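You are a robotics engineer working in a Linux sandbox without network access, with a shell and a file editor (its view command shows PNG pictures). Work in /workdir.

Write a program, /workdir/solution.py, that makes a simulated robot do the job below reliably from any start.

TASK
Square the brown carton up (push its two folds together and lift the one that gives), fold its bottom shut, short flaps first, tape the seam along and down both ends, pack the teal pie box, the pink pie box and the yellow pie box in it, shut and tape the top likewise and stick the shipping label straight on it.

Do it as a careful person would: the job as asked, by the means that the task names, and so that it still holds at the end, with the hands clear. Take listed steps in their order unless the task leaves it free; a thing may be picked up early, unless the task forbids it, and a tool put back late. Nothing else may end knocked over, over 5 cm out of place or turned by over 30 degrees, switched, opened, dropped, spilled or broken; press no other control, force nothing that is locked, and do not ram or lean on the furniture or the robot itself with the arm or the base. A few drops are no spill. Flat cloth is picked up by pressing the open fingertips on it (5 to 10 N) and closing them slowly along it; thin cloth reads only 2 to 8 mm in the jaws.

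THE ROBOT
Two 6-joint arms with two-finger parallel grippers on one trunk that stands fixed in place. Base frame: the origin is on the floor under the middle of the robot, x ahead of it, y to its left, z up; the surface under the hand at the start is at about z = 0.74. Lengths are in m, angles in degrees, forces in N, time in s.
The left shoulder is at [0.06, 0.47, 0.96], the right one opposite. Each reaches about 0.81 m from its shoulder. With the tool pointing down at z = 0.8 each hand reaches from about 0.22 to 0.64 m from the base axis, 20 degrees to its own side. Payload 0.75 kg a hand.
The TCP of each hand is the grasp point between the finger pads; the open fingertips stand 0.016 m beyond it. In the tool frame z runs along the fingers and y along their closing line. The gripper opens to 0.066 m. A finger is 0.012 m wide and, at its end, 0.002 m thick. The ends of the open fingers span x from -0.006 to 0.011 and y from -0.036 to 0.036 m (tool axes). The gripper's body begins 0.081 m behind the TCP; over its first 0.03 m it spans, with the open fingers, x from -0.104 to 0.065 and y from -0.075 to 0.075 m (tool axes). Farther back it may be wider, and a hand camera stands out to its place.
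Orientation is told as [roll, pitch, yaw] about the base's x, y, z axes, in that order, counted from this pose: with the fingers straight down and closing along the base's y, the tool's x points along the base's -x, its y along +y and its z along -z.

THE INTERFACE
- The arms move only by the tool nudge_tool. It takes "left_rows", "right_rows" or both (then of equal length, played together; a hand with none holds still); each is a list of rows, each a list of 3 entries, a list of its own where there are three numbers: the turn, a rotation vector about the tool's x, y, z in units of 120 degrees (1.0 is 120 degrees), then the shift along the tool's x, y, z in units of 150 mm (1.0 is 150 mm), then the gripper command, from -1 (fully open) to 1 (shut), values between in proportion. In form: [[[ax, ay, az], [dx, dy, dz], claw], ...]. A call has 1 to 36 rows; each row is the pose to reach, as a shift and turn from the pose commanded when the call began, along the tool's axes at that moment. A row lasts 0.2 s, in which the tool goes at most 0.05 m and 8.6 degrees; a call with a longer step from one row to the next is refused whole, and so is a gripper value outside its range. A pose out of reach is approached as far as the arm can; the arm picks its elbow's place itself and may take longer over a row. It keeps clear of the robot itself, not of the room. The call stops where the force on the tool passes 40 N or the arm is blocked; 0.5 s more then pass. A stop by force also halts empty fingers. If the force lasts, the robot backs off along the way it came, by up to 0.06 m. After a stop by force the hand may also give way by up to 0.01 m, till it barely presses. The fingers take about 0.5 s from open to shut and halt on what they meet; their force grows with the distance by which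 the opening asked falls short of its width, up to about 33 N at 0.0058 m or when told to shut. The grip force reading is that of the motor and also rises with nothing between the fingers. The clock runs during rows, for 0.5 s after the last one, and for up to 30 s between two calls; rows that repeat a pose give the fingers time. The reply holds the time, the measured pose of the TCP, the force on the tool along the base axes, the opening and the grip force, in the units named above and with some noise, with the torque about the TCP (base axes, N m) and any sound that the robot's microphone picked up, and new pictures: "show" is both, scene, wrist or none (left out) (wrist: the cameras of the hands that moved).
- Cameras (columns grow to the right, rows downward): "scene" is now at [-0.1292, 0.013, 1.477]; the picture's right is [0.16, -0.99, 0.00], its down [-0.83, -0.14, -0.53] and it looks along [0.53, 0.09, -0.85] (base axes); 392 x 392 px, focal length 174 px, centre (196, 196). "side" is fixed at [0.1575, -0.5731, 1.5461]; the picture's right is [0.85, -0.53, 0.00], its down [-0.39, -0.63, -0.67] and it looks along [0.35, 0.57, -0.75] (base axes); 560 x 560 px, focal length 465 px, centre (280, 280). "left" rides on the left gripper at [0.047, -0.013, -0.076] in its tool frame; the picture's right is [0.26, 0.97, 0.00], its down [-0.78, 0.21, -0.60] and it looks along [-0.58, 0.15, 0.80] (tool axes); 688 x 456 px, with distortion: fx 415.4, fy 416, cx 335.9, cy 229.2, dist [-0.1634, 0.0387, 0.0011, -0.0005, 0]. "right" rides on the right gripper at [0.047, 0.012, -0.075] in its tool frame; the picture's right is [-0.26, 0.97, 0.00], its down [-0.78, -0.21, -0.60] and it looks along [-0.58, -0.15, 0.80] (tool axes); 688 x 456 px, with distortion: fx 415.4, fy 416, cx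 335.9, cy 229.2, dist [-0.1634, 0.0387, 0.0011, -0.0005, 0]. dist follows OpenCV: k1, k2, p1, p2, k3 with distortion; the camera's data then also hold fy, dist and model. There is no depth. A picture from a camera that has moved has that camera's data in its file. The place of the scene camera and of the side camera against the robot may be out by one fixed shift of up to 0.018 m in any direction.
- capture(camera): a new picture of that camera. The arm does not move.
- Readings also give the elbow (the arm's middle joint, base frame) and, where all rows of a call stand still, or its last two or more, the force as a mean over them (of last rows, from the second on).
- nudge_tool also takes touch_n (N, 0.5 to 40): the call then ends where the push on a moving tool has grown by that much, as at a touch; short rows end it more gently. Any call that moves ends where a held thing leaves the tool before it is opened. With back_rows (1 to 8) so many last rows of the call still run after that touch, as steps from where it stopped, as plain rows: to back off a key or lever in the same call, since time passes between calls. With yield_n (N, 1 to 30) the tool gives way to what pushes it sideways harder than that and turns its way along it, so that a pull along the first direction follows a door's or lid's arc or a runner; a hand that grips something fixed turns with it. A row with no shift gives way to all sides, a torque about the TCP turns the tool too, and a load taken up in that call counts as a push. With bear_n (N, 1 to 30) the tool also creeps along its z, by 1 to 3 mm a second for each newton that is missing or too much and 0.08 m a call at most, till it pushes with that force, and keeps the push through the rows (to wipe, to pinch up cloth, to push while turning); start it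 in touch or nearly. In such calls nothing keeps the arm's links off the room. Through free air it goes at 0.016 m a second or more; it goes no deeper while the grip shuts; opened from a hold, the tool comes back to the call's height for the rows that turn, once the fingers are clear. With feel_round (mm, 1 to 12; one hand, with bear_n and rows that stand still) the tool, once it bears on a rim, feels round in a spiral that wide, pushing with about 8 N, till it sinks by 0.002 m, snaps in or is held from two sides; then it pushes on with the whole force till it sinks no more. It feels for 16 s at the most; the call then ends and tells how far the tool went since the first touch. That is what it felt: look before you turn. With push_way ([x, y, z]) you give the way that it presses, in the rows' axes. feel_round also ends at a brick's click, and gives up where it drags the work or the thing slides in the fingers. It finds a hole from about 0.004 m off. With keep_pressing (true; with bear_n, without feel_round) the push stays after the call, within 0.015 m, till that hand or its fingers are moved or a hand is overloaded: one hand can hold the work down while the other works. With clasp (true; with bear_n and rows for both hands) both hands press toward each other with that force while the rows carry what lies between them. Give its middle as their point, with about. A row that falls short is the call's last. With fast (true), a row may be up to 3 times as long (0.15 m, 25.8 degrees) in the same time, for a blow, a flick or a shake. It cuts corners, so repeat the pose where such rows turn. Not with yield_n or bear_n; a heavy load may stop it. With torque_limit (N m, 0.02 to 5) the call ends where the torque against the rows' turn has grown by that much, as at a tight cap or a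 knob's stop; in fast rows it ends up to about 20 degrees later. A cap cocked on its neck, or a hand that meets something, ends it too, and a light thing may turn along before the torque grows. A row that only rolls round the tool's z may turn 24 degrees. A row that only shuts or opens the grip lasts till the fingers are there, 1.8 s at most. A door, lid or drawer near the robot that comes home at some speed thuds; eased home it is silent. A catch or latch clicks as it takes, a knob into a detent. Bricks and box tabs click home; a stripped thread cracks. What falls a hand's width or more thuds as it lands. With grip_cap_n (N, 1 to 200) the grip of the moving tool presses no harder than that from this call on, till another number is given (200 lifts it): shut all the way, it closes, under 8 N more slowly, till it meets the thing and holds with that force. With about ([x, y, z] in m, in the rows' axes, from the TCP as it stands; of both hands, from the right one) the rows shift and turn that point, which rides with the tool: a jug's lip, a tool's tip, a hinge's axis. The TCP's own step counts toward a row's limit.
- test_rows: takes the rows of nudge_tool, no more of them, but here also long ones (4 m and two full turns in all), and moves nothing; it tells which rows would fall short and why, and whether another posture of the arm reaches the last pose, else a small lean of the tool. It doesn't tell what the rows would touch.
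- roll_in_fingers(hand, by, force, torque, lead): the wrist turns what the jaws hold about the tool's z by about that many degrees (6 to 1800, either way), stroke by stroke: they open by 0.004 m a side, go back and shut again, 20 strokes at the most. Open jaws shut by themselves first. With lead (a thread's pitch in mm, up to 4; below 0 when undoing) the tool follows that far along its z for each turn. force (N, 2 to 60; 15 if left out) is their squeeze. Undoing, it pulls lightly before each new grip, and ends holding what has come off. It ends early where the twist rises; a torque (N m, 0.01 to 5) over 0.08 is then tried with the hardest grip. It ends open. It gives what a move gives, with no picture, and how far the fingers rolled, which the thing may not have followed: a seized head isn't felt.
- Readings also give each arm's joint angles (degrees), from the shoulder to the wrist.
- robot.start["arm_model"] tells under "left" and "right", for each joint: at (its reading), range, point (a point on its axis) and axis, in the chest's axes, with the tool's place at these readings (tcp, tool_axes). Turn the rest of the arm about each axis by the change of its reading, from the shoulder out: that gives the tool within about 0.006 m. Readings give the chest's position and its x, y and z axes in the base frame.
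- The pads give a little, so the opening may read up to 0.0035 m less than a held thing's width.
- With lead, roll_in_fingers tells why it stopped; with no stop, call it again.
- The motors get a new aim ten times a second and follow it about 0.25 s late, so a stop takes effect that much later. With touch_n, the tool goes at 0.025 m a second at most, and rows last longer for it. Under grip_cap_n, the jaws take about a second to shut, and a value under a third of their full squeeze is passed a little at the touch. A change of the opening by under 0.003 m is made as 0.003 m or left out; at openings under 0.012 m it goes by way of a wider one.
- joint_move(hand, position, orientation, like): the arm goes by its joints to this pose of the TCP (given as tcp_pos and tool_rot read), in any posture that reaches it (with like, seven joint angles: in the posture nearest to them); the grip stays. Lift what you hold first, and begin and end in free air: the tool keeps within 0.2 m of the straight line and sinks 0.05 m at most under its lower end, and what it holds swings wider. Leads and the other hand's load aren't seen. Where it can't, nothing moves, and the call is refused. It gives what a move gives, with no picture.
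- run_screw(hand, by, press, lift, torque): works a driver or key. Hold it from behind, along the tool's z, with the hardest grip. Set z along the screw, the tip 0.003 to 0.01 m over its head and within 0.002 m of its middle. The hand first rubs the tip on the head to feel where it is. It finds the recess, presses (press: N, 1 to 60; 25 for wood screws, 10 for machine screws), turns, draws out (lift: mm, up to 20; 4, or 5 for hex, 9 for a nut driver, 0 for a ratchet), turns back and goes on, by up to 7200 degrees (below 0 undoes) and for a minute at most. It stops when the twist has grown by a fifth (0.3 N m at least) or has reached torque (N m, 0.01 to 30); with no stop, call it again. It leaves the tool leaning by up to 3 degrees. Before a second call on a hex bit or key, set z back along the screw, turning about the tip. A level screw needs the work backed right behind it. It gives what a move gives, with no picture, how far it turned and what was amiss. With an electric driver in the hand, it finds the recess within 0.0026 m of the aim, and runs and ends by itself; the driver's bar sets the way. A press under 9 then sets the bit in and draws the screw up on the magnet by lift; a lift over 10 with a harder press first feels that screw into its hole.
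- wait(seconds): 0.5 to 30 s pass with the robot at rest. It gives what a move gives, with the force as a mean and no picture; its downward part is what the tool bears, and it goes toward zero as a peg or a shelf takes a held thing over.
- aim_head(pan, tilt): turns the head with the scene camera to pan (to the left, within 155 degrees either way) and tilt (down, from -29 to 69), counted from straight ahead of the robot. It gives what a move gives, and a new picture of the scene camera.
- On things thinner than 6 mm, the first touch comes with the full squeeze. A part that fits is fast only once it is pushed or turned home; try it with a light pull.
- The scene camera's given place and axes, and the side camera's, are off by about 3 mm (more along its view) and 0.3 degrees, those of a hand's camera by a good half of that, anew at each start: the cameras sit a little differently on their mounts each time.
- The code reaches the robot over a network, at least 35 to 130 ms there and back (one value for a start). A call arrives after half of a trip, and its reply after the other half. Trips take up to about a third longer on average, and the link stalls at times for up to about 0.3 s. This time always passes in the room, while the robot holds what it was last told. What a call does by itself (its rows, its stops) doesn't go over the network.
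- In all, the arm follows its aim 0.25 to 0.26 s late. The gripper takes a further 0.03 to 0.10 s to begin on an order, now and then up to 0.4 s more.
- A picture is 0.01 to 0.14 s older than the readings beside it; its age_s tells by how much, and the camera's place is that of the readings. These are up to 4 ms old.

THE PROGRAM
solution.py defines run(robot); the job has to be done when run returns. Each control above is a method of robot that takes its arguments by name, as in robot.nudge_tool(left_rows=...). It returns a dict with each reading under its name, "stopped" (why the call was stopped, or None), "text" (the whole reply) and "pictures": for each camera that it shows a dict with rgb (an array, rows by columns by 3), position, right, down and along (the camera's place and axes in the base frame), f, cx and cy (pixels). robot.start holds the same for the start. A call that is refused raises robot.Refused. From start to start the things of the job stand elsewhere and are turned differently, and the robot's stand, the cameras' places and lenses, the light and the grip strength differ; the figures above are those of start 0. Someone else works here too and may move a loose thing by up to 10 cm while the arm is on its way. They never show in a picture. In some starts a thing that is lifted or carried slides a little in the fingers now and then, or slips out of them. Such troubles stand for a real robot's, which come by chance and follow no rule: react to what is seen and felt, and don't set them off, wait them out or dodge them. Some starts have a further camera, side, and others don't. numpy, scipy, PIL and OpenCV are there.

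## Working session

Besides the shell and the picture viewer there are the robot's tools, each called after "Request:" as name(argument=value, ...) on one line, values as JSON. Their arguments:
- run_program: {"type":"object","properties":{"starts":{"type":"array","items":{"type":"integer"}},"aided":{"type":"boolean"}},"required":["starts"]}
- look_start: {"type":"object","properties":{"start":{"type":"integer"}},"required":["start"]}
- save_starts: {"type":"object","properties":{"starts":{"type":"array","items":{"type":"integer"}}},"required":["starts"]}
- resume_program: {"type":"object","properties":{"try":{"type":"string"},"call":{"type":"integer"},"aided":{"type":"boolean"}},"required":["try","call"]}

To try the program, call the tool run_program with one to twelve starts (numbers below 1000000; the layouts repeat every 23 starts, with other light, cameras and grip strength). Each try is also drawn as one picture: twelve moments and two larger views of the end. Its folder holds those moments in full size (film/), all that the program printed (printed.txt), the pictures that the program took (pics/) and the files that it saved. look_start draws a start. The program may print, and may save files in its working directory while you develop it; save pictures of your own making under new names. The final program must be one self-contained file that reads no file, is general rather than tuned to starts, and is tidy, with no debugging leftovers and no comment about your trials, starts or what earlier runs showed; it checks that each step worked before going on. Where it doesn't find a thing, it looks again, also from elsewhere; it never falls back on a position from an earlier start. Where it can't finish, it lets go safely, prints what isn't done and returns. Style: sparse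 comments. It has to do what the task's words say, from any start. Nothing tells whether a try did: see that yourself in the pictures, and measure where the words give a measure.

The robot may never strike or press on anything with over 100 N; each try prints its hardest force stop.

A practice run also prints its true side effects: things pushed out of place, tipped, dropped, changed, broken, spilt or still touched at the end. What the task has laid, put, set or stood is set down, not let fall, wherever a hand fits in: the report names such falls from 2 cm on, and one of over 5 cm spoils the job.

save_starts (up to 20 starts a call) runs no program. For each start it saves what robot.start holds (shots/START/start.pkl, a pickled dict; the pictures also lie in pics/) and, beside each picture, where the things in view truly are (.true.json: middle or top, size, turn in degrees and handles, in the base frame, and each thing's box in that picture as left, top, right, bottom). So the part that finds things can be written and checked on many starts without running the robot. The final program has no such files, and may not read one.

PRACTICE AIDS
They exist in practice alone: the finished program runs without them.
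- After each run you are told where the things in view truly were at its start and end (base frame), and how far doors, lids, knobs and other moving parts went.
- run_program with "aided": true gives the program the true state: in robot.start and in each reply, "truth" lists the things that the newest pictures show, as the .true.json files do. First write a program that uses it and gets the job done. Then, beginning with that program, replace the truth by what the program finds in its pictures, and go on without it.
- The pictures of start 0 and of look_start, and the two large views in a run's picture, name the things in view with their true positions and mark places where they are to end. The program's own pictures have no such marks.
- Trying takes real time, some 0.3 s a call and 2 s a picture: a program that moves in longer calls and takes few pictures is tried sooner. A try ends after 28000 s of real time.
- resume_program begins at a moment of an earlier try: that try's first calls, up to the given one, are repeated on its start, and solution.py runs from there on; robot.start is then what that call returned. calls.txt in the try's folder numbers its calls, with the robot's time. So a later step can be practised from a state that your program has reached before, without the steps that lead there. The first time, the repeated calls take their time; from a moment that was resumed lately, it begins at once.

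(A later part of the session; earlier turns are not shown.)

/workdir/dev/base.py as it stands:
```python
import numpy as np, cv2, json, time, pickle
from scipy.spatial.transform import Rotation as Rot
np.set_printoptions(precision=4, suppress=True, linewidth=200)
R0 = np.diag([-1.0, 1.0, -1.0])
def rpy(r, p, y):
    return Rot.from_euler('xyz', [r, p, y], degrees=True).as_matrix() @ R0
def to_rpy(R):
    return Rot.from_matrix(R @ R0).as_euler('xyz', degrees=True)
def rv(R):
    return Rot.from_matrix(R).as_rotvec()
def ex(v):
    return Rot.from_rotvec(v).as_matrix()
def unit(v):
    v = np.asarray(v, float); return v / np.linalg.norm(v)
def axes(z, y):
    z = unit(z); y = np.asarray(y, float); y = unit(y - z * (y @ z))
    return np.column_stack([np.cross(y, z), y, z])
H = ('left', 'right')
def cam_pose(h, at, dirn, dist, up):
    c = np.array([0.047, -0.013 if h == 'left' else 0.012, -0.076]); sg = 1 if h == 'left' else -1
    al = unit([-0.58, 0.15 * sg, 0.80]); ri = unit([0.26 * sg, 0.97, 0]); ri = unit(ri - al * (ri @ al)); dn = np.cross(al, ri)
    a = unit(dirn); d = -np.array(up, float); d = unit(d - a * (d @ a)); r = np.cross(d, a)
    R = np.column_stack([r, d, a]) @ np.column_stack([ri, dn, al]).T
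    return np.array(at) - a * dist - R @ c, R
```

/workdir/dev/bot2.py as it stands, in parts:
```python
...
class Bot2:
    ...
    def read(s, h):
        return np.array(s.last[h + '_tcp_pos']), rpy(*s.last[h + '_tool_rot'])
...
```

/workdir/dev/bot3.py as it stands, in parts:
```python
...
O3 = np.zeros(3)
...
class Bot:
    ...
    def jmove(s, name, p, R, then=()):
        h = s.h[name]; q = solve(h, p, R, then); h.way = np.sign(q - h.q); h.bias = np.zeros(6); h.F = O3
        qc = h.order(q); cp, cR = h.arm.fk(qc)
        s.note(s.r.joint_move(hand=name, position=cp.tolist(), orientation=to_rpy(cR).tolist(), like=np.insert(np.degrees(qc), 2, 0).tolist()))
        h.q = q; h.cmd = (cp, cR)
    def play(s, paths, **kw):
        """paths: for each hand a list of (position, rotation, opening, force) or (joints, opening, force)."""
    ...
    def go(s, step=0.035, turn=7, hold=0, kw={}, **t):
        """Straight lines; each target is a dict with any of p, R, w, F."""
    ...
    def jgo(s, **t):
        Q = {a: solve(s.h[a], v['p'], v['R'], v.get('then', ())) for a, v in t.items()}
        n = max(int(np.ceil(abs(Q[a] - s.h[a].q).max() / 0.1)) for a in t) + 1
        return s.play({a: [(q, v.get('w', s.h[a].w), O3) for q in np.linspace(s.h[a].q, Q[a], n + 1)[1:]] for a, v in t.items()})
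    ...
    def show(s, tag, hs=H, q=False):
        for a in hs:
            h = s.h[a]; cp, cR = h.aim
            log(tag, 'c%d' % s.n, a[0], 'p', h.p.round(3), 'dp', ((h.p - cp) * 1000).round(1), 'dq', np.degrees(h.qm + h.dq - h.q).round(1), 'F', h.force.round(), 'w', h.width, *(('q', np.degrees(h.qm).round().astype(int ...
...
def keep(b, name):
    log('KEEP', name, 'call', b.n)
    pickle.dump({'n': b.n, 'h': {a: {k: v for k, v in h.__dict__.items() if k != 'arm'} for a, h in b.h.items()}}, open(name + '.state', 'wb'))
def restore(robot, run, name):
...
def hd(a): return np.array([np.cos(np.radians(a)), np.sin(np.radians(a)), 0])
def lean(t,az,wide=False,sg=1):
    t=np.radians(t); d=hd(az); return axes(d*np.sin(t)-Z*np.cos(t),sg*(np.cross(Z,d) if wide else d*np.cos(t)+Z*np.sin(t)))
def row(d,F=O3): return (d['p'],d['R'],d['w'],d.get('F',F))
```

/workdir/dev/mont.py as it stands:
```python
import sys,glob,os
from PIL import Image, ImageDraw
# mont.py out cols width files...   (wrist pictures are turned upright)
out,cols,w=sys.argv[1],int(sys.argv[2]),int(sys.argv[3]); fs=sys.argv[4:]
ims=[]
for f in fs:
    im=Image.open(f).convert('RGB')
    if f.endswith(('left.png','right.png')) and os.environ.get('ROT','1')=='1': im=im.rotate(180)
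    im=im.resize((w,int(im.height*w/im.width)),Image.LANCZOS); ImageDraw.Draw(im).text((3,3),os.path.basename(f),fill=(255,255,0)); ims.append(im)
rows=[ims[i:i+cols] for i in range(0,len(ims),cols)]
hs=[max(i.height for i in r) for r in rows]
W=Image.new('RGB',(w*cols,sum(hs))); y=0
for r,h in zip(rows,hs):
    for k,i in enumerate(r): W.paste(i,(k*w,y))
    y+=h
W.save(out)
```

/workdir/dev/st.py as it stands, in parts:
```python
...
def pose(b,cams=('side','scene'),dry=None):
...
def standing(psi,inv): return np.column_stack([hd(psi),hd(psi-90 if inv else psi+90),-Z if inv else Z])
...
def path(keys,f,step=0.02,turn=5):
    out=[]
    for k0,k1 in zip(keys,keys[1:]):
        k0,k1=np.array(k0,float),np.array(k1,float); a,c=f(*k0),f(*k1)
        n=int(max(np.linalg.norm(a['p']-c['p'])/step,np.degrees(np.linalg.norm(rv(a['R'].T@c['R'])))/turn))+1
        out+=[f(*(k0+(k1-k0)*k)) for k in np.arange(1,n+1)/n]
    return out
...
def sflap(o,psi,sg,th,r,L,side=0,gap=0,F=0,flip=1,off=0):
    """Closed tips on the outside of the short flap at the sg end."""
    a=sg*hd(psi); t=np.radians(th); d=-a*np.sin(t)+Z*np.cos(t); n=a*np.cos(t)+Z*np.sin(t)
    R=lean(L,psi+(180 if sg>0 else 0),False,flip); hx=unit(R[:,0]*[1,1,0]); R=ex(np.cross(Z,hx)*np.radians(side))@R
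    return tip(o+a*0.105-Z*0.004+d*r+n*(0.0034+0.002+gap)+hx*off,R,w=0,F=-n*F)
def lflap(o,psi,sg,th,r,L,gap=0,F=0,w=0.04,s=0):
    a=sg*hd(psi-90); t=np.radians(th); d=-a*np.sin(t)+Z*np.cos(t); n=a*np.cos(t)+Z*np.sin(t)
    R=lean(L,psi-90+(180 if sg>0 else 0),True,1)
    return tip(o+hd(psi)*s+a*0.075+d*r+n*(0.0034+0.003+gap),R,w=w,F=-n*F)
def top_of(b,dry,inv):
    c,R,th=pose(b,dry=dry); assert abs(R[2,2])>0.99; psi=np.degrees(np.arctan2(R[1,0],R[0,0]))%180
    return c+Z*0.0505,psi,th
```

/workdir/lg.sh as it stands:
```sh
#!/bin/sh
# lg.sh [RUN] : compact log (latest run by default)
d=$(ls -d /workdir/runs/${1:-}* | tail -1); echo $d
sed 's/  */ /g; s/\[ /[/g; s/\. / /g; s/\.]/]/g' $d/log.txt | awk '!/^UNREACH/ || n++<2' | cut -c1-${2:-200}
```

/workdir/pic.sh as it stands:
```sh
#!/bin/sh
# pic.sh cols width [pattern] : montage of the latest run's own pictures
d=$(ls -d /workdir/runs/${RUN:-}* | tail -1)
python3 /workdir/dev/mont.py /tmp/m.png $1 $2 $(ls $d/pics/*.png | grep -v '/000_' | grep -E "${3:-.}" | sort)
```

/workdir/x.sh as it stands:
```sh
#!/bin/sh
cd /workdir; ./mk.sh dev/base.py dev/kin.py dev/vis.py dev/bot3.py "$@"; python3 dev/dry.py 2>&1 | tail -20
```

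Request:
resume_program(try="027_start22", call=35, aided=true)

```text
start 22: the program ran to its end; ended at 114 s after 38 calls; force stops 0; side effects: order carton left bottom is still touched; order carton back bottom is still touched; picture: runs/032_start22/film.png
truly, at the start (base frame, m): brown carton middle [0.465, -0.065, 0.742], turned -90.0 degrees; pie box middle [0.43, 0.125, 0.762], turned 0.0 degrees; brown carton inside top [0.42, -0.065, 0.818], turned -90.0 degrees; pie box middle [0.43, 0.205, 0.762], turned 0.0 degrees; pie box middle [0.43, 0.285, 0.762], turned 0.0 degrees; shipping label middle [0.62, 0.16, 0.815], turned -90.0 degrees; order tray middle [0.43, 0.205, 0.745], turned -90.0 degrees; brown carton left bottom flap middle [0.38, -0.035, 0.748], turned to 0.0 degrees (shut 90.0, open 0.0); brown carton front bottom flap middle [0.376, -0.065, 0.742], turned to 0.0 degrees (shut 90.0, open 0.0); brown carton back bottom flap middle [0.376, -0.215, 0.751], turned to 0.0 degrees (shut 90.0, open 0.0); brown carton left wall middle [0.465, -0.035, 0.748], turned to 2.0 degrees (shut 90.0, open 0.0); brown carton right bottom flap middle [0.38, -0.245, 0.744], turned to -0.0 degrees (shut 90.0, open 0.0); brown carton back wall middle [0.465, -0.215, 0.751], turned to 178.0 degrees (shut 90.0, open 0.0); brown carton right wall middle [0.465, -0.245, 0.744], turned to 2.0 degrees (shut 90.0, open 0.0); label feeder middle [0.646, 0.16, 0.777], turned -90.0 degrees; brown carton left top flap middle [0.55, -0.035, 0.748], turned to 0.0 degrees (shut 90.0, open 0.0)
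truly, at the end (base frame, m): brown carton middle [0.367, -0.243, 0.867], turned -92.0 degrees; pie box middle [0.43, 0.125, 0.762], turned 0.0 degrees; brown carton inside top [0.444, -0.246, 0.912], turned -92.0 degrees; pie box middle [0.43, 0.205, 0.762], turned 0.0 degrees; pie box middle [0.43, 0.285, 0.762], turned 0.0 degrees; shipping label middle [0.62, 0.16, 0.815], turned -90.0 degrees; brown carton left bottom flap middle [0.431, -0.091, 0.954], turned to 2.6 degrees (shut 90.0, open 0.0); brown carton back bottom flap middle [0.487, -0.148, 0.957], turned to 0.0 degrees (shut 90.0, open 0.0); brown carton left wall middle [0.429, -0.089, 0.869], turned to 131.4 degrees (shut 90.0, open 0.0); brown carton back wall middle [0.486, -0.148, 0.868], turned to 48.6 degrees (shut 90.0, open 0.0); brown carton front bottom flap middle [0.368, -0.244, 0.956], turned to 0.0 degrees (shut 90.0, open 0.0); brown carton right bottom flap middle [0.424, -0.302, 0.952], turned to 1.2 degrees (shut 90.0, open 0.0); brown carton right wall middle [0.425, -0.302, 0.867], turned to 131.4 degrees (shut 90.0, open 0.0); brown carton left top flap middle [0.429, -0.088, 0.784], turned to 0.0 degrees (shut 90.0, open 0.0); brown carton back top flap middle [0.486, -0.147, 0.779], turned to 0.2 degrees (shut 90.0, open 0.0); brown carton right top flap middle [0.424, -0.301, 0.782], turned to -0.0 degrees (shut 90.0, open 0.0)
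truly, parts that move: brown carton left bottom flap turns from 90 (shut) to 0 (open) degrees: 0 at the start, 0 to 11.9 on the way, 2.6 at the end; brown carton front bottom flap turns from 90 (shut) to 0 (open) degrees: 0 at the start, 0 to 0 on the way, 0 at the end; brown carton back bottom flap turns from 90 (shut) to 0 (open) degrees: 0 at the start, -3.2 to 0.3 on the way, 0 at the end; brown carton left wall turns from 90 (shut) to 0 (open) degrees: 2 at the start, 2 to 131.4 on the way, 131.4 at the end; brown carton right bottom flap turns from 90 (shut) to 0 (open) degrees: -0 at the start, -0 to 1.2 on the way, 1.2 at the end; brown carton back wall turns from 90 (shut) to 0 (open) degrees: 178 at the start, 48.6 to 178 on the way, 48.6 at the end; brown carton right wall turns from 90 (shut) to 0 (open) degrees: 2 at the start, 2 to 131.4 on the way, 131.4 at the end; brown carton left top flap turns from 90 (shut) to 0 (open) degrees: 0 at the start, 0 to 0 on the way, 0 at the end
```

```bash
cd /workdir; ./lg.sh; ./pic.sh 4 300 side
```

```text
/workdir/runs/032_start22
 pose [0.4701 -0.1675 0.8178] a [-0.01 1 0 ] c [1 0.01 0 ] th 81.0 res 0.0024 
pinch c42 r p [0.363 -0.169 0.893] dp [-0.1 0.1 -1.3] dq [0.1 0.1 -0.1 0.3 -0.2 -0.3] F [-2 -3 4] w 0.0023 q [65 30 137 -129 82 83]
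 pose [0.4697 -0.1677 0.8178] a [-0.01 1 -0 ] c [1 0.01 -0 ] th 81.0 res 0.0022 
hang c44 r p [0.481 -0.126 0.991] dp [-0.4 -0.6 1.5] dq [-0 -0.4 0.4 -0 -0.2 -0.3] F [-10 -6 -4] w 0.0023 q [34 32 58 15 81 -54]
 pose [0.4071 -0.1254 0.882 ] a [-0 1 0.01] c [0.04 0.01 -1 ] th 81.0 res 0.0015 
down c46 r p [0.483 -0.126 0.973] dp [0.9 -1 0.5] dq [-0.1 0.1 -0.2 -0.1 0.2 0.1] F [14 8 2] w 0.0023 q [34 32 60 15 78 -55]
 pose [0.4047 -0.1269 0.8663] a [0.01 1 0 ] c [0 0 -1] th 80.0 res 0.0018 
KEEP inv call 51
at c53 l p [0.433 0.009 0.994] dp [-0.5 -0.5 1.5] dq [0.1 -0.1 -0.2 -0.4 0.1 0.5] F [2 -1 4] w 0.0 q [45 28 71 23 50 31]
at c53 r p [0.481 -0.176 0.972] dp [-0.5 -1.2 -0.6] dq [-0.1 -0.2 0.4 0 -0.1 0.1] F [9 5 -0] w 0.0023 q [29 26 71 16 75 -61]
30 c54 l p [0.438 -0.05 0.987] dp [5 5.2 0 ] dq [-0.7 -0.3 0.5 0.2 -0.1 -0.2] F [-10 16 0] w 0.0
30 c54 r p [0.486 -0.184 0.972] dp [4.7 -8.9 -0.7] dq [-1.1 -0.1 0.3 -0.1 -0.1 -0.4] F [10 3 -0] w 0.0023
 pose [0.411 -0.1655 0.8665] a [0.01 1 -0 ] c [0 -0 -1] th 103.0 res 0.002 lbf=12
60 c56 l p [0.44 -0.067 0.967] dp [10 7.7 6.1] dq [-1 -0.3 -0.5 -0.5 0.6 0.5] F [-1 5 7] w 0.0
60 c56 r p [0.492 -0.192 0.972] dp [10 -17.2 -0.9] dq [-2.1 -0.2 0.4 -0.3 -0.1 0.4] F [11 -0 -0] w 0.0026
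 pose [0.4195 -0.1871 0.8664] a [0.04 1 0 ] c [0 0 -1] th 116.0 res 0.0026 bbf=-3 lbf=12
90 c58 l p [0.424 -0.071 0.931] dp [0.1 2 -2.7] dq [-0.2 -0.1 0.6 0.2 -0 0.1] F [1 -2 4] w 0.0
90 c58 r p [0.488 -0.186 0.972] dp [6.2 -11 -0.6] dq [-1.3 -0.1 0.2 -0.2 0 0.1] F [10 3 0] w 0.0023
 pose [0.4243 -0.1935 0.8666] a [0.03 1 -0 ] c [0 -0 -1] th 126.0 res 0.0032 lbf=4
 pose [0.4187 -0.1825 0.8678] a [0.03 1 0.01] c [-0 0.01 -1 ] th 120.0 res 0.0029 lbf=4
115 c62 l p [0.419 -0.065 0.914] dp [-0.6 2.1 -5.8] dq [-0 0.2 0.5 -0 0.1 0.3] F [3 -6 4] w 0.0
115 c62 r p [0.486 -0.183 0.973] dp [4.3 -7.8 -0 ] dq [-1 -0.2 0.3 -0.1 -0.2 -0 ] F [10 3 -1] w 0.0023
 pose [0.4223 -0.1898 0.8669] a [0.02 1 -0 ] c [0 -0 -1] th 125.0 res 0.0037 lbf=3
 pose [0.4239 -0.1911 0.868 ] a [0.03 1 0.01] c [-0.01 0.01 -1 ] th 128.0 res 0.0043 lbf=3
135 c66 l p [0.417 -0.056 0.907] dp [-0.1 1.2 -2.6] dq [-0 0.1 0.1 -0.1 0.1 -0 ] F [12 -18 1] w 0.0
135 c66 r p [0.485 -0.182 0.973] dp [3.6 -6.6 0.3] dq [-0.8 -0.2 0.2 -0.1 -0.1 -0 ] F [10 3 -0] w 0.0023
 pose [0.4189 -0.1847 0.8673] a [0.02 1 -0.01] c [0 -0.01 -1 ] th 122.0 res 0.0038 lbf=3
 pose [0.4256 -0.1935 0.8679] a [0.03 1 0.01] c [-0 0.01 -1 ] th 130.0 res 0.0034 lbf=3
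150 c70 l p [0.417 -0.053 0.907] dp [-0.3 -0.8 2.6] dq [0.1 0.1 -0.6 -0 0.4 -0.2] F [10 -17 4] w 0.0
150 c70 r p [0.485 -0.181 0.973] dp [3.1 -5.8 0.3] dq [-0.7 -0.2 0.3 0 -0.2 0 ] F [9 4 -0] w 0.0023
 pose [0.4185 -0.1836 0.8671] a [0.02 1 -0 ] c [0.01 -0 -1 ] th 122.0 res 0.0034 
 pose [0.4269 -0.1955 0.8678] a [0.03 1 0.01] c [-0 0.01 -1 ] th 131.0 res 0.004 lbf=3
KEEP short call 73
```

```bash
cd /workdir
cat > dev/e23.py <<'E'
def run(robot):
    b = restore(robot,32,'inv')
    o,psi,th=top_of(b,(np.array([0.405,-0.127,0.8665]),standing(90,True),81),True)
    o=o-hd(psi)*0.075*np.cos(np.radians(th)); p0=b.R.p.copy(); a=hd(psi)
    f=lambda t,gap=0,F=0,off=-0.06,r=None: sflap(o+(b.R.p-p0)*[1,1,0],psi,1,t,r or np.interp(t,[0,50,100,135],[0.066,0.066,0.045,0.035]),np.interp(t,[0,60,130],[35,28,16]),24,gap,F,-1,off)
    d=f(0,0.05,0,0.055,0.01); b.jmove('left',d['p']+Z*0.1,d['R'],then=[f(t) for t in range(0,150,20)])
    b.go(left=d); b.go(left=f(0,-0.004,0.5,0.055,0.01),step=0.008,hold=1); b.show('sq'); pose(b,('side',)); b.go(left=f(0,0.02,0,0.055,0.01)); pose(b,('side',))
    b.go(left=f(0,0.02)); t0=0; keep(b,'sq')
    for top in (10,20,35,50,70,90,115,135):
        b.play({'left':[row(f(t,0,2)) for t in np.linspace(t0,top,5)],'right':[(b.R.q,0,a*2)]}); b.show(str(top)); c,R,th=pose(b,('side',),dry=(0,0,90)); t0=top
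        assert abs(th-90)<20
        if top>=90:
            t0=0.35*top; b.play({'left':[row(f(t,0,0)) for t in np.arange(top,t0-1,-8.0)],'right':[(b.R.q,0,O3)]}); pose(b,('side',))
    keep(b,'short')
E
./x.sh dev/st.py dev/e23.py | grep -v "'arms': 0.01"
```

```text
(no output)
```

Request:
resume_program(try="032_start22", call=51, aided=true)

```text
start 22: the program ran to its end; ended at 109 s after 31 calls; force stops 0; side effects: order carton back bottom is still touched; picture: runs/033_start22/film.png
truly, at the start (base frame, m): brown carton middle [0.465, -0.065, 0.742], turned -90.0 degrees; pie box middle [0.43, 0.125, 0.762], turned 0.0 degrees; brown carton inside top [0.42, -0.065, 0.818], turned -90.0 degrees; pie box middle [0.43, 0.205, 0.762], turned 0.0 degrees; pie box middle [0.43, 0.285, 0.762], turned 0.0 degrees; shipping label middle [0.62, 0.16, 0.815], turned -90.0 degrees; order tray middle [0.43, 0.205, 0.745], turned -90.0 degrees; brown carton left bottom flap middle [0.38, -0.035, 0.748], turned to 0.0 degrees (shut 90.0, open 0.0); brown carton front bottom flap middle [0.376, -0.065, 0.742], turned to 0.0 degrees (shut 90.0, open 0.0); brown carton back bottom flap middle [0.376, -0.215, 0.751], turned to 0.0 degrees (shut 90.0, open 0.0); brown carton left wall middle [0.465, -0.035, 0.748], turned to 2.0 degrees (shut 90.0, open 0.0); brown carton right bottom flap middle [0.38, -0.245, 0.744], turned to -0.0 degrees (shut 90.0, open 0.0); brown carton back wall middle [0.465, -0.215, 0.751], turned to 178.0 degrees (shut 90.0, open 0.0); brown carton right wall middle [0.465, -0.245, 0.744], turned to 2.0 degrees (shut 90.0, open 0.0); label feeder middle [0.646, 0.16, 0.777], turned -90.0 degrees; brown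 carton left top flap middle [0.55, -0.035, 0.748], turned to 0.0 degrees (shut 90.0, open 0.0)
truly, at the end (base frame, m): brown carton middle [0.326, -0.132, 0.867], turned -90.0 degrees; pie box middle [0.43, 0.125, 0.762], turned 0.0 degrees; brown carton inside top [0.403, -0.133, 0.911], turned -90.0 degrees; pie box middle [0.43, 0.205, 0.762], turned 0.0 degrees; pie box middle [0.43, 0.285, 0.762], turned 0.0 degrees; shipping label middle [0.62, 0.16, 0.815], turned -90.0 degrees; brown carton back bottom flap middle [0.48, -0.139, 0.956], turned to -0.3 degrees (shut 90.0, open 0.0); brown carton left bottom flap middle [0.402, -0.064, 0.929], turned to 66.4 degrees (shut 90.0, open 0.0); brown carton right bottom flap middle [0.402, -0.242, 0.952], turned to 1.2 degrees (shut 90.0, open 0.0); brown carton back wall middle [0.479, -0.14, 0.867], turned to 92.6 degrees (shut 90.0, open 0.0); brown carton left wall middle [0.403, -0.029, 0.866], turned to 87.4 degrees (shut 90.0, open 0.0); brown carton front bottom flap middle [0.326, -0.132, 0.956], turned to -0.4 degrees (shut 90.0, open 0.0); brown carton right wall middle [0.402, -0.243, 0.867], turned to 87.4 degrees (shut 90.0, open 0.0); brown carton back top flap middle [0.479, -0.14, 0.778], turned to 0.0 degrees (shut 90.0, open 0.0); brown carton left top flap middle [0.403, -0.029, 0.782], turned to 0.0 degrees (shut 90.0, open 0.0); brown carton right top flap middle [0.402, -0.243, 0.782], turned to -0.0 degrees (shut 90.0, open 0.0)
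truly, parts that move: brown carton left bottom flap turns from 90 (shut) to 0 (open) degrees: 0 at the start, 0 to 126.9 on the way, 66.4 at the end; brown carton front bottom flap turns from 90 (shut) to 0 (open) degrees: 0 at the start, -0.4 to 0 on the way, -0.4 at the end; brown carton back bottom flap turns from 90 (shut) to 0 (open) degrees: 0 at the start, -2.3 to 0.2 on the way, -0.3 at the end; brown carton left wall turns from 90 (shut) to 0 (open) degrees: 2 at the start, 2 to 97.6 on the way, 87.4 at the end; brown carton right bottom flap turns from 90 (shut) to 0 (open) degrees: -0 at the start, -0 to 1.2 on the way, 1.2 at the end; brown carton back wall turns from 90 (shut) to 0 (open) degrees: 178 at the start, 82.4 to 178 on the way, 92.6 at the end; brown carton right wall turns from 90 (shut) to 0 (open) degrees: 2 at the start, 2 to 97.6 on the way, 87.4 at the end; brown carton left top flap turns from 90 (shut) to 0 (open) degrees: 0 at the start, 0 to 0 on the way, 0 at the end
```

```bash
cd /workdir; ./lg.sh; ./pic.sh 4 300 side
```

```text
/workdir/runs/033_start22
 pose [0.4047 -0.1269 0.8663] a [0.01 1 0 ] c [0 0 -1] th 80.0 res 0.0018 
sq c56 l p [0.344 -0.023 0.935] dp [-1.3 0.5 -0.6] dq [0.1 -0.1 0.1 0 0.2 0 ] F [-4 8 -1] w 0.0
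sq c56 r p [0.481 -0.176 0.972] dp [-0.3 -1.4 -0.7] dq [-0.1 -0.1 0.4 -0 -0.1 -0.2] F [10 5 0] w 0.0023
 pose [0.4038 -0.1428 0.8667] a [0 1 0] c [0 0 -1] th 92.0 res 0.0021 
 pose [0.4037 -0.1427 0.8667] a [0 1 0] c [0 0 -1] th 91.0 res 0.0021 
KEEP sq call 60
10 c61 l p [0.457 -0.034 0.992] dp [-3.2 -1.4 0.1] dq [0.2 -0.3 0.7 0.5 -0.6 -0.4] F [-8 13 0] w 0.0
10 c61 r p [0.483 -0.177 0.973] dp [1.3 -1.5 -0.5] dq [-0.3 -0.1 0.4 0.3 -0.5 0.2] F [11 3 0] w 0.0023
 pose [0.4063 -0.1444 0.8671] a [0.01 1 0.01] c [0 0.01 -1 ] th 94.0 res 0.0021 lbf=12
20 c63 l p [0.461 -0.044 0.99 ] dp [-0.5 0.3 0.2] dq [-0 -0.2 0.3 0.3 -0.1 -0.4] F [-9 14 -0] w 0.0
20 c63 r p [0.484 -0.178 0.972] dp [2.6 -3.2 -0.5] dq [-0.5 -0.1 0.3 0.2 -0.4 0.3] F [12 3 0] w 0.0023
 pose [0.4076 -0.1508 0.8668] a [0.02 1 0 ] c [0 0 -1] th 98.0 res 0.0021 lbf=18
35 c65 l p [0.467 -0.058 0.985] dp [4.3 4.6 1.9] dq [-0.5 -0.4 0.5 -0.2 -0.2 -0.2] F [-10 17 2] w 0.0
35 c65 r p [0.488 -0.185 0.972] dp [6.1 -10.3 -0.9] dq [-1.4 -0.2 0.5 0.1 -0.3 0.3] F [5 -3 -3] w 0.0023
 pose [0.4107 -0.1575 0.8664] a [0.03 1 0 ] c [0 0 -1] th 98.0 res 0.0018 lbf=25
50 c67 l p [0.473 -0.077 0.979] dp [7.1 6.4 5.8] dq [-0.8 -0.2 -0.7 -0.1 0.9 -0.3] F [-10 20 3] w 0.0
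50 c67 r p [0.493 -0.193 0.972] dp [11.2 -18.1 -0.8] dq [-2.4 -0.1 0.3 -0 -0.2 0.3] F [7 -6 -4] w 0.0026
 pose [0.4152 -0.1629 0.8663] a [0.05 1 0 ] c [0 0 -1] th 96.0 res 0.0018 lbf=38
UNREACH left [0.471 -0.097 0.951] [-26 -24 -1] -0.011 [55 64 11 -2 70 49]
70 c69 l p [0.472 -0.095 0.954] dp [1.2 2.3 2.9] dq [-0.2 -3.9 7.2 -0.1 -3.7 -0.1] F [-6 10 4] w 0.0
70 c69 r p [0.492 -0.191 0.972] dp [9.9 -16.3 -0.7] dq [-2.2 -0.2 0.4 0.1 -0.2 0.1] F [6 -3 -4] w 0.0023
 pose [0.415 -0.156 0.8667] a [0.05 1 -0 ] c [0 -0 -1] th 93.0 res 0.0018 lbf=70
UNREACH left [0.469 -0.095 0.937] [-24 -24 -1] -0.004 [55 65 11 -4 71 50]
90 c71 l p [0.468 -0.094 0.936] dp [-1.3 -0.6 3.2] dq [0 -1.5 2.5 0.3 -1.2 0.1] F [-0 -1 6] w 0.0
90 c71 r p [0.487 -0.184 0.973] dp [5.3 -8.9 -0.4] dq [-1.3 -0.2 0.4 0.4 -0.2 0.3] F [5 -1 -2] w 0.0023
 pose [0.4106 -0.149 0.8669] a [0.04 1 -0 ] c [0 -0 -1] th 92.0 res 0.0021 lbf=90
 pose [0.406 -0.1436 0.8669] a [0.02 1 -0 ] c [0 -0 -1] th 92.0 res 0.002 lbf=46
115 c75 l p [0.453 -0.078 0.918] dp [-8 -6.6 2.7] dq [0.8 -0.2 0 0.2 -0.2 0.2] F [0 -2 4] w 0.0
115 c75 r p [0.476 -0.166 0.973] dp [-6.1 8.9 0 ] dq [1 -0.1 0.3 0.7 -0.4 0.3] F [3 3 -2] w 0.0023
 pose [0.3978 -0.1276 0.867 ] a [-0 1 0] c [0.01 0 -1 ] th 87.0 res 0.002 lbf=106
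 pose [0.4036 -0.1367 0.8669] a [0 1 -0] c [-0 -0 -1] th 87.0 res 0.002 lbf=56
135 c79 l p [0.453 -0.061 0.903] dp [-6.1 -2.2 -3.6] dq [0.5 -0.1 0.7 0.1 -0.2 0.2] F [10 -17 2] w 0.0
135 c79 r p [0.476 -0.166 0.973] dp [-6.2 9.2 0 ] dq [1 -0.1 0.4 0.8 -0.5 0.2] F [2 4 0] w 0.0023
 pose [0.3978 -0.1262 0.867 ] a [-0 1 0] c [0.01 0 -1 ] th 87.0 res 0.0023 lbf=127
 pose [0.4027 -0.1359 0.8669] a [0.01 1 -0 ] c [-0 -0 -1] th 87.0 res 0.002 lbf=66
KEEP short call 82
```

```bash
cd /workdir
cat >> dev/st.py <<'E'
def hold_tool(o,psi,sg,s,lam,flip,w=0,deep=0.02,up=0):
    """Pinch on the long flap at the sg side (+1: hd(psi-90)); lam leans the tool toward +a."""
    R=axes(-Z-hd(psi)*np.tan(np.radians(lam)),flip*hd(psi-90))
    return dict(p=o+hd(psi)*s+sg*hd(psi-90)*0.0767+Z*(0.076-deep+up),R=R,w=w)
E
cat > dev/e24.py <<'E'
def run(robot):
    b = restore(robot,33,'short')
    b.go(left=dict(by=[-0.02,0.04,0.06])); b.go(right=dict(w=0.02),hold=1); b.go(right=dict(by=[0,-0.03,0.05]))
    o,psi,th=top_of(b,(np.array([0.403,-0.136,0.8665]),standing(90,True),87),True); a=hd(psi)
    g=lambda **k: hold_tool(o,psi,-1,0.065,30,1,**k)
    b.jgo(left=g(w=0.03,up=0.06)); b.go(left=g(w=0.03)); b.go(left=g(),hold=2); b.show('hold',['left'],q=True); p0=b.L.p.copy()
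    f=lambda t,gap=0,F=0: sflap(o+(b.L.p-p0)*[1,1,0],psi,-1,t,np.interp(t,[0,50,100,135],[0.066,0.066,0.045,0.035]),np.interp(t,[0,60,130],[30,25,16]),np.interp(t,[70,120],[0,12]),gap,F,1,np.interp(t,[70,115],[0.035,-0.015]))
    d=f(0,0.03); b.go(right=dict(d,p=d['p']+Z*0.045)); b.go(right=d); b.show('at',q=True); t0=0
    for top,F in ((20,2.5),(40,4.5),(70,4),(90,1),(115,0),(138,0)):
        b.play({'right':[row(f(t,0,4)) for t in np.linspace(t0,top,5)],'left':[(b.L.q,0,-a*F)]}); b.show(str(top)); c,R,th=pose(b,('side',),dry=(0,0,90)); t0=top
        assert abs(th-90)<20
    b.play({'right':[row(f(t,0,0)) for t in np.arange(top,40,-8.0)]}); b.go(left=dict(w=0.03),hold=1); b.go(left=dict(by=[0,0.06,0.06]),right=dict(by=Z*0.07))
    o,psi,th=top_of(b,(np.array([0.403,-0.136,0.8665]),standing(90,True),87),True); keep(b,'two')
    g=lambda x,y,psi,**k: hold_tool(np.array([x,y,0.917]),psi,-1,0,0,1,**k)
    b.jgo(right=g(*o[:2],psi,w=0.03,up=0.06)); b.go(right=g(*o[:2],psi,w=0.03)); b.go(right=g(*o[:2],psi),hold=2); b.show('hold',['right'],q=True)
    b.play({'right':[row(d) for d in path([(*o[:2],psi),(0.39,-0.128,148)],g)]}); b.go(right=dict(w=0.03),hold=1); b.go(right=dict(by=Z*0.06))
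    o,psi,th=top_of(b,(np.array([0.39,-0.128,0.8665]),standing(148,True),87),True); keep(b,'set')
    S={'left':1,'right':-1}; f=lambda h,t,gap=0,F=0: lflap(o,psi,S[h],t,0.062,np.interp(t,[0,90],[42,40]),gap,F)
    d={h:f(h,0,0.03) for h in H}; b.jgo(**{h:dict(d[h],p=d[h]['p']+Z*0.05) for h in H}); b.go(**d); b.show('at',q=True); t0=0
    for top in (10,25,45,70,90):
        b.play({h:[row(f(h,t,0,min(6,2+t/8))) for t in np.linspace(t0,top,5)] for h in H}); b.show(str(top)); pose(b,('side',)); t0=top
    keep(b,'long')
E
./x.sh dev/st.py dev/e24.py | grep -v "'arms': 0.01"; grep ' q ' /tmp/dry/log.txt | sed 's/dp.*w 0/w/'
```

```text
UNREACH left [ 0.4551 -0.0239  1.0416] [   0.  -42. -122.] -1.3009048240103238
run:d={h:f(h,0,0.03) for h in H}; b.jgo(** {'lstraight': -0.0}
run:d={h:f(h,0,0.03) for h in H}; b.jgo(** {'lstraight': -0.0}
run:b.play({h:[row(f(h,t,0,min(6,2+t/8)))  {'lstraight': -0.0}
run:b.play({h:[row(f(h,t,0,min(6,2+t/8)))  {'lstraight': -0.0}
run:b.play({h:[row(f(h,t,0,min(6,2+t/8)))  {'lstraight': -0.0}
run:b.play({h:[row(f(h,t,0,min(6,2+t/8)))  {'lstraight': -0.0, 'llim': 0.083, 'arms': 0.009}
run:b.play({h:[row(f(h,t,0,min(6,2+t/8)))  {'llim': 0.052, 'lstraight': -0.0, 'arms': 0.007}
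hold c88 l p [ 0.326 -0.071  0.973] w.0661 q [ 59  34  62  18  57 -38]
at c90 l p [ 0.326 -0.071  0.973] w.0661 q [ 59  34  62  18  57 -38]
at c90 r p [ 0.368 -0.285  0.994] w.0661 q [ 15  -5 114  33  66   6]
hold c102 r p [ 0.326 -0.136  0.973] w.0661 q [ 51  14  88   1  78 144]
at c107 l p [ 0.439 -0.011  0.985] w.0661 q [ 40  62  11  42  96 -75]
at c107 r p [ 0.325 -0.232  0.992] w.0661 q [ 32 -20 134  35  31 -47]
```

```bash
cd /workdir; python3 - <<'E'
s=open('dev/st.py').read()
s=s.replace("def lflap(o,psi,sg,th,r,L,gap=0,F=0,w=0.04,s=0):","def lflap(o,psi,sg,th,r,L,gap=0,F=0,w=0.04,s=0,az=0):").replace("R=lean(L,psi-90+(180 if sg>0 else 0),True,1)","R=lean(L,psi-90+az+(180 if sg>0 else 0),True,1)")
open('dev/st.py','w').write(s)
s=open('dev/e24.py').read()
s=s.replace("psi,-1,0,0,1,**k)","psi,-1,0,0,-1,**k)").replace("lflap(o,psi,S[h],t,0.062,np.interp(t,[0,90],[42,40]),gap,F)","lflap(o,psi,S[h],t,0.062,45,gap,F,*((0,0,45) if h=='left' else (0.04,0,0)))")
open('dev/e24.py','w').write(s)
E
./x.sh dev/st.py dev/e24.py | grep -v "'arms': 0.01"; grep ' q ' /tmp/dry/log.txt | sed 's/dp.*w 0/w/'
```

```text
run:b.jgo(right=g(*o[:2],psi,w=0.03,up=0.0 {'arms': 0.002}
run:b.jgo(right=g(*o[:2],psi,w=0.03,up=0.0 {'arms': 0.004}
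run:b.jgo(right=g(*o[:2],psi,w=0.03,up=0.0 {'arms': 0.004}
run:b.play({'right':[row(d) for d in path( {'arms': 0.005}
run:b.play({h:[row(f(h,t,0,min(6,2+t/8)))  {'arms': 0.004}
run:b.play({h:[row(f(h,t,0,min(6,2+t/8)))  {'arms': -0.001}
hold c88 l p [ 0.326 -0.071  0.973] w.0661 q [ 59  34  62  18  57 -38]
at c90 l p [ 0.326 -0.071  0.973] w.0661 q [ 59  34  62  18  57 -38]
at c90 r p [ 0.368 -0.285  0.994] w.0661 q [ 15  -5 114  33  66   6]
hold c102 r p [ 0.326 -0.136  0.973] w.0661 q [ 51  14  88   1  78 -36]
at c107 l p [ 0.446 -0.022  0.991] w.0661 q [ 45  31  69  33  42 -50]
at c107 r p [ 0.325 -0.233  0.991] w.0661 q [ 31 -20 136  42  29 -54]
```

```bash
cd /workdir; sed -i 's/(0,0,45) if/(0,0.03,45) if/; s/(0.04,0,0))/(0.04,-0.02,0))/; s/by=\[0,0.06,0.06\]/by=[0,0.12,0.06]/' dev/e24.py; ./x.sh dev/st.py dev/e24.py | grep -v "'arms': 0.01"
```

```text
run:b.jgo(right=g(*o[:2],psi,w=0.03,up=0.0 {'arms': -0.001}
```

Request:
resume_program(try="033_start22", call=82, aided=true)

```text
start 22: the program ran to its end; ended at 162 s after 47 calls; force stops 0; side effects: order carton back bottom is still touched; picture: runs/034_start22/film.png
truly, at the start (base frame, m): brown carton middle [0.465, -0.065, 0.742], turned -90.0 degrees; pie box middle [0.43, 0.125, 0.762], turned 0.0 degrees; brown carton inside top [0.42, -0.065, 0.818], turned -90.0 degrees; pie box middle [0.43, 0.205, 0.762], turned 0.0 degrees; pie box middle [0.43, 0.285, 0.762], turned 0.0 degrees; shipping label middle [0.62, 0.16, 0.815], turned -90.0 degrees; order tray middle [0.43, 0.205, 0.745], turned -90.0 degrees; brown carton left bottom flap middle [0.38, -0.035, 0.748], turned to 0.0 degrees (shut 90.0, open 0.0); brown carton front bottom flap middle [0.376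, -0.065, 0.742], turned to 0.0 degrees (shut 90.0, open 0.0); brown carton back bottom flap middle [0.376, -0.215, 0.751], turned to 0.0 degrees (shut 90.0, open 0.0); brown carton left wall middle [0.465, -0.035, 0.748], turned to 2.0 degrees (shut 90.0, open 0.0); brown carton right bottom flap middle [0.38, -0.245, 0.744], turned to -0.0 degrees (shut 90.0, open 0.0); brown carton back wall middle [0.465, -0.215, 0.751], turned to 178.0 degrees (shut 90.0, open 0.0); brown carton right wall middle [0.465, -0.245, 0.744], turned to 2.0 degrees (shut 90.0, open 0.0); label feeder middle [0.646, 0.16, 0.777], turned -90.0 degrees; brown carton left top flap middle [0.55, -0.035, 0.748], turned to 0.0 degrees (shut 90.0, open 0.0)
truly, at the end (base frame, m): brown carton middle [0.409, -0.189, 0.866], turned -31.0 degrees; pie box middle [0.43, 0.125, 0.762], turned 0.0 degrees; brown carton inside top [0.449, -0.124, 0.911], turned -31.0 degrees; pie box middle [0.43, 0.205, 0.762], turned 0.0 degrees; pie box middle [0.43, 0.285, 0.762], turned 0.0 degrees; shipping label middle [0.62, 0.16, 0.815], turned -90.0 degrees; brown carton front bottom flap middle [0.409, -0.188, 0.955], turned to 1.5 degrees (shut 90.0, open 0.0); brown carton back bottom flap middle [0.487, -0.061, 0.955], turned to 4.8 degrees (shut 90.0, open 0.0); brown carton left bottom flap middle [0.387, -0.086, 0.929], turned to 66.3 degrees (shut 90.0, open 0.0); brown carton back wall middle [0.489, -0.058, 0.866], turned to 90.0 degrees (shut 90.0, open 0.0); brown carton right bottom flap middle [0.513, -0.163, 0.934], turned to 57.0 degrees (shut 90.0, open 0.0); brown carton left wall middle [0.358, -0.068, 0.866], turned to 90.0 degrees (shut 90.0, open 0.0); brown carton front top flap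 middle [0.409, -0.189, 0.778], turned to 0.1 degrees (shut 90.0, open 0.0); brown carton right wall middle [0.54, -0.179, 0.866], turned to 90.0 degrees (shut 90.0, open 0.0); brown carton left top flap middle [0.358, -0.068, 0.782], turned to 0.0 degrees (shut 90.0, open 0.0); brown carton back top flap middle [0.488, -0.059, 0.778], turned to 1.5 degrees (shut 90.0, open 0.0)
truly, parts that move: brown carton left bottom flap turns from 90 (shut) to 0 (open) degrees: 0 at the start, 0 to 126.9 on the way, 66.3 at the end; brown carton front bottom flap turns from 90 (shut) to 0 (open) degrees: 0 at the start, -0.9 to 5.5 on the way, 1.5 at the end; brown carton back bottom flap turns from 90 (shut) to 0 (open) degrees: 0 at the start, -2.3 to 4.9 on the way, 4.8 at the end; brown carton left wall turns from 90 (shut) to 0 (open) degrees: 2 at the start, 2 to 97.6 on the way, 90 at the end; brown carton right bottom flap turns from 90 (shut) to 0 (open) degrees: -0 at the start, -0 to 102.2 on the way, 57 at the end; brown carton back wall turns from 90 (shut) to 0 (open) degrees: 178 at the start, 82.4 to 178 on the way, 90 at the end; brown carton right wall turns from 90 (shut) to 0 (open) degrees: 2 at the start, 2 to 97.6 on the way, 90 at the end; brown carton left top flap turns from 90 (shut) to 0 (open) degrees: 0 at the start, 0 to 0 on the way, 0 at the end
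```

```bash
cd /workdir; ./lg.sh; ./pic.sh 5 300 side
```

```text
/workdir/runs/034_start22
 pose [0.4026 -0.1364 0.8664] a [0 1 0] c [-0 0 -1] th 87.0 res 0.0019 lbf=66
hold c90 l p [0.326 -0.072 0.969] dp [-0.3 -1.2 -4 ] dq [0.1 0.3 0.3 0.2 -0.6 -0.1] F [5 -7 4] w 0.0023 q [59 34 62 18 57 -38]
at c92 l p [0.326 -0.072 0.969] dp [-0.2 -1.2 -4 ] dq [0.1 0.3 0.3 0.1 -0.7 -0.2] F [4 -6 5] w 0.0023 q [59 34 62 18 57 -38]
at c92 r p [0.367 -0.286 0.993] dp [-0.2 -0.5 -0.9] dq [-0.1 0 0.1 -0 -0.1 -0.1] F [0 1 3] w 0.0 q [15 -5 114 33 66 6]
20 c93 l p [0.322 -0.074 0.969] dp [-4.2 -3.3 -3.9] dq [0.5 0.2 0.4 0.2 -0.8 0.6] F [-4 10 -1] w 0.0023
20 c93 r p [0.363 -0.226 0.99 ] dp [-4.3 6.1 -1.3] dq [1 0.2 0.1 0.2 -0.2 0.1] F [-6 -7 -0] w 0.0
 pose [0.3994 -0.1337 0.8667] a [-0.01 1 -0 ] c [0 -0 -1] th 90.0 res 0.0018 lbf=66 rbf=21
40 c95 l p [0.319 -0.078 0.97 ] dp [-7.3 -6.4 -3.4] dq [0.8 0.3 0.4 0.6 -1.2 0.7] F [0 2 1] w 0.0023
40 c95 r p [0.36 -0.209 0.98 ] dp [-4 4 -2.6] dq [0.6 0.3 0.2 0.5 0 -0.5] F [-6 -7 1] w 0.0
 pose [0.3957 -0.133 0.8668] a [-0.02 1 -0 ] c [-0.01 -0 -1 ] th 93.0 res 0.002 lbf=66 rbf=40
70 c97 l p [0.315 -0.079 0.969] dp [-10.7 -8 -3.9] dq [1.1 0.3 0.4 0.7 -1.2 0.7] F [-4 10 -2] w 0.0023
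70 c97 r p [0.357 -0.197 0.952] dp [-3.4 3.9 -0.9] dq [0.6 0.2 -0 0.4 0.1 -0.1] F [1 0 8] w 0.0
 pose [0.3926 -0.1399 0.8668] a [-0.01 1 0 ] c [-0 0 -1] th 89.0 res 0.002 ftf=3 lbf=66 rbf=68
90 c99 l p [0.321 -0.076 0.969] dp [-4.7 -4.6 -4.1] dq [0.5 0.4 0.3 0.6 -1 -0.1] F [2 -4 0] w 0.0023
90 c99 r p [0.368 -0.198 0.934] dp [-9.9 7.4 -0.3] dq [1.3 -0 0.1 0.7 0.8 0.2] F [-5 1 9] w 0.0
 pose [0.3985 -0.1394 0.8664] a [-0 1 -0] c [-0 -0 -1] th 87.0 res 0.0018 lbf=66 rbf=86
115 c101 l p [0.335 -0.07 0.969] dp [8.9 1.5 -4.3] dq [-0.8 0.3 0.4 0.2 -1.3 0.1] F [6 -9 0] w 0.0023
115 c101 r p [0.396 -0.196 0.922] dp [-14.1 14.5 5.1] dq [2.2 -0.8 0.1 1.2 0.8 1 ] F [-11 5 17] w 0.0
 pose [0.4151 -0.13 0.8663] a [-0.04 1 0 ] c [-0 0 -1] th 87.0 res 0.0023 btf=4 ftf=-4 lbf=66 rbf=102
138 c103 l p [0.343 -0.066 0.968] dp [16.8 5.3 -4.6] dq [-1.6 0.4 0.4 0.1 -1.3 0.5] F [8 -8 0] w 0.0026
138 c103 r p [0.411 -0.192 0.922] dp [-12.2 23.4 15.2] dq [2.9 -1.4 -0.8 1.3 0.6 1.2] F [-7 11 24] w 0.0
 pose [0.4241 -0.1239 0.8662] a [-0.07 1 0 ] c [-0 0 -1] th 87.0 res 0.0021 btf=6 ftf=-6 lbf=66 rbf=102
 pose [0.415 -0.1305 0.8664] a [-0.03 1 0 ] c [-0 0 -1] th 87.0 res 0.0017 lbf=66 rbf=57
KEEP two call 109
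hold c112 r p [0.338 -0.133 0.971] dp [0.2 -0.5 -1.6] dq [0 0.1 0.2 -0.1 -0.2 -0.1] F [-2 -2 2] w 0.0023 q [50 16 85 1 79 -39]
 pose [0.3885 -0.1275 0.8664] a [-0.84 0.54 -0 ] c [-0 -0 -1] th 87.0 res 0.0019 lbf=66 rbf=57
KEEP set call 117
at c119 l p [0.422 -0.004 0.991] dp [0.9 1.5 0.2] dq [-0.1 -0.1 0.1 -0.4 0.1 0.3] F [1 -1 3] w 0.0 q [46 25 79 35 39 -53]
at c119 r p [0.339 -0.244 0.991] dp [0.6 -1.3 0 ] dq [-0.2 0 -0.3 -1.1 0.4 1.1] F [1 1 3] w 0.0403 q [28 -19 135 43 31 -57]
10 c120 l p [0.399 -0.039 0.99 ] dp [0.8 1.6 -1.5] dq [-0 0 -0 -0.7 0.2 0.5] F [-4 17 0] w 0.0
10 c120 r p [0.366 -0.215 0.989] dp [4.9 -6.7 -2 ] dq [-1 0.1 0.2 -0.5 -0.3 -1 ] F [-9 -14 1] w 0.04
 pose [0.4056 -0.135 0.8664] a [-0.93 0.36 0 ] c [-0 -0 -1] th 90.0 res 0.0019 bbf=4 fbf=6 lbf=66 rbf=57
25 c122 l p [0.413 -0.036 0.989] dp [22.4 17.3 1.5] dq [-2.4 -0.5 0.4 -1.1 0 0.3] F [-1 26 8] w 0.0
25 c122 r p [0.377 -0.212 0.98 ] dp [8.1 -17.4 -8.2] dq [-2.4 0 1.1 -1 -0.4 -1.8] F [-14 -25 1] w 0.0397
 pose [0.4188 -0.1323 0.8664] a [-0.93 0.37 -0 ] c [0 0 -1] th 90.0 res 0.0022 bbf=4 fbf=6 lbf=66 rbf=57
TEXT ['stops so far: 1', 'stopped in row 4 (left hand): the arm was blocked; the commanded pose is now the measured one']
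STOP stopped in row 4 (left hand): the arm was blocked; the commanded pose is now the measured one
45 c124 l p [0.422 -0.032 0.983] dp [0 0 0] dq [0 0 0 0 0 0] F [-1 1 -3] w 0.0
45 c124 r p [0.382 -0.209 0.971] dp [0 0 0] dq [0 0 0 0 0 0] F [5 2 -3] w 0.0403
 pose [0.4272 -0.1288 0.8664] a [-0.92 0.39 0 ] c [0 0 -1] th 90.0 res 0.0017 bbf=5 fbf=4 lbf=66 rbf=57
TEXT ['stops so far: 2', 'stopped in row 5 (left hand): the arm was blocked; the commanded pose is now the measured one']
STOP stopped in row 5 (left hand): the arm was blocked; the commanded pose is now the measured one
70 c126 l p [0.436 -0.028 0.982] dp [0 0 0] dq [0 0 0 0 0 0] F [2 -1 2] w 0.0
70 c126 r p [0.387 -0.202 0.96 ] dp [0 0 0] dq [0 0 0 0 0 0] F [7 4 -2] w 0.0403
 pose [0.4364 -0.1246 0.8664] a [-0.89 0.45 0 ] c [-0 0 -1] th 90.0 res 0.0017 bbf=4 lbf=66 rbf=57
TEXT ['stops so far: 3', 'stopped in row 5 (left hand): the arm was blocked; the commanded pose is now the measured one']
STOP stopped in row 5 (left hand): the arm was blocked; the commanded pose is now the measured one
90 c128 l p [0.454 -0.028 0.982] dp [0 0 0] dq [0 0 0 0 0 0] F [-5 4 0] w 0.0
90 c128 r p [0.388 -0.192 0.932] dp [0 0 0] dq [0 0 0 0 0 0] F [4 3 -4] w 0.0403
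 pose [0.4488 -0.1236 0.8664] a [-0.85 0.52 -0 ] c [0 0 -1] th 90.0 res 0.0016 bbf=5 lbf=66 rbf=57
KEEP long call 129
```

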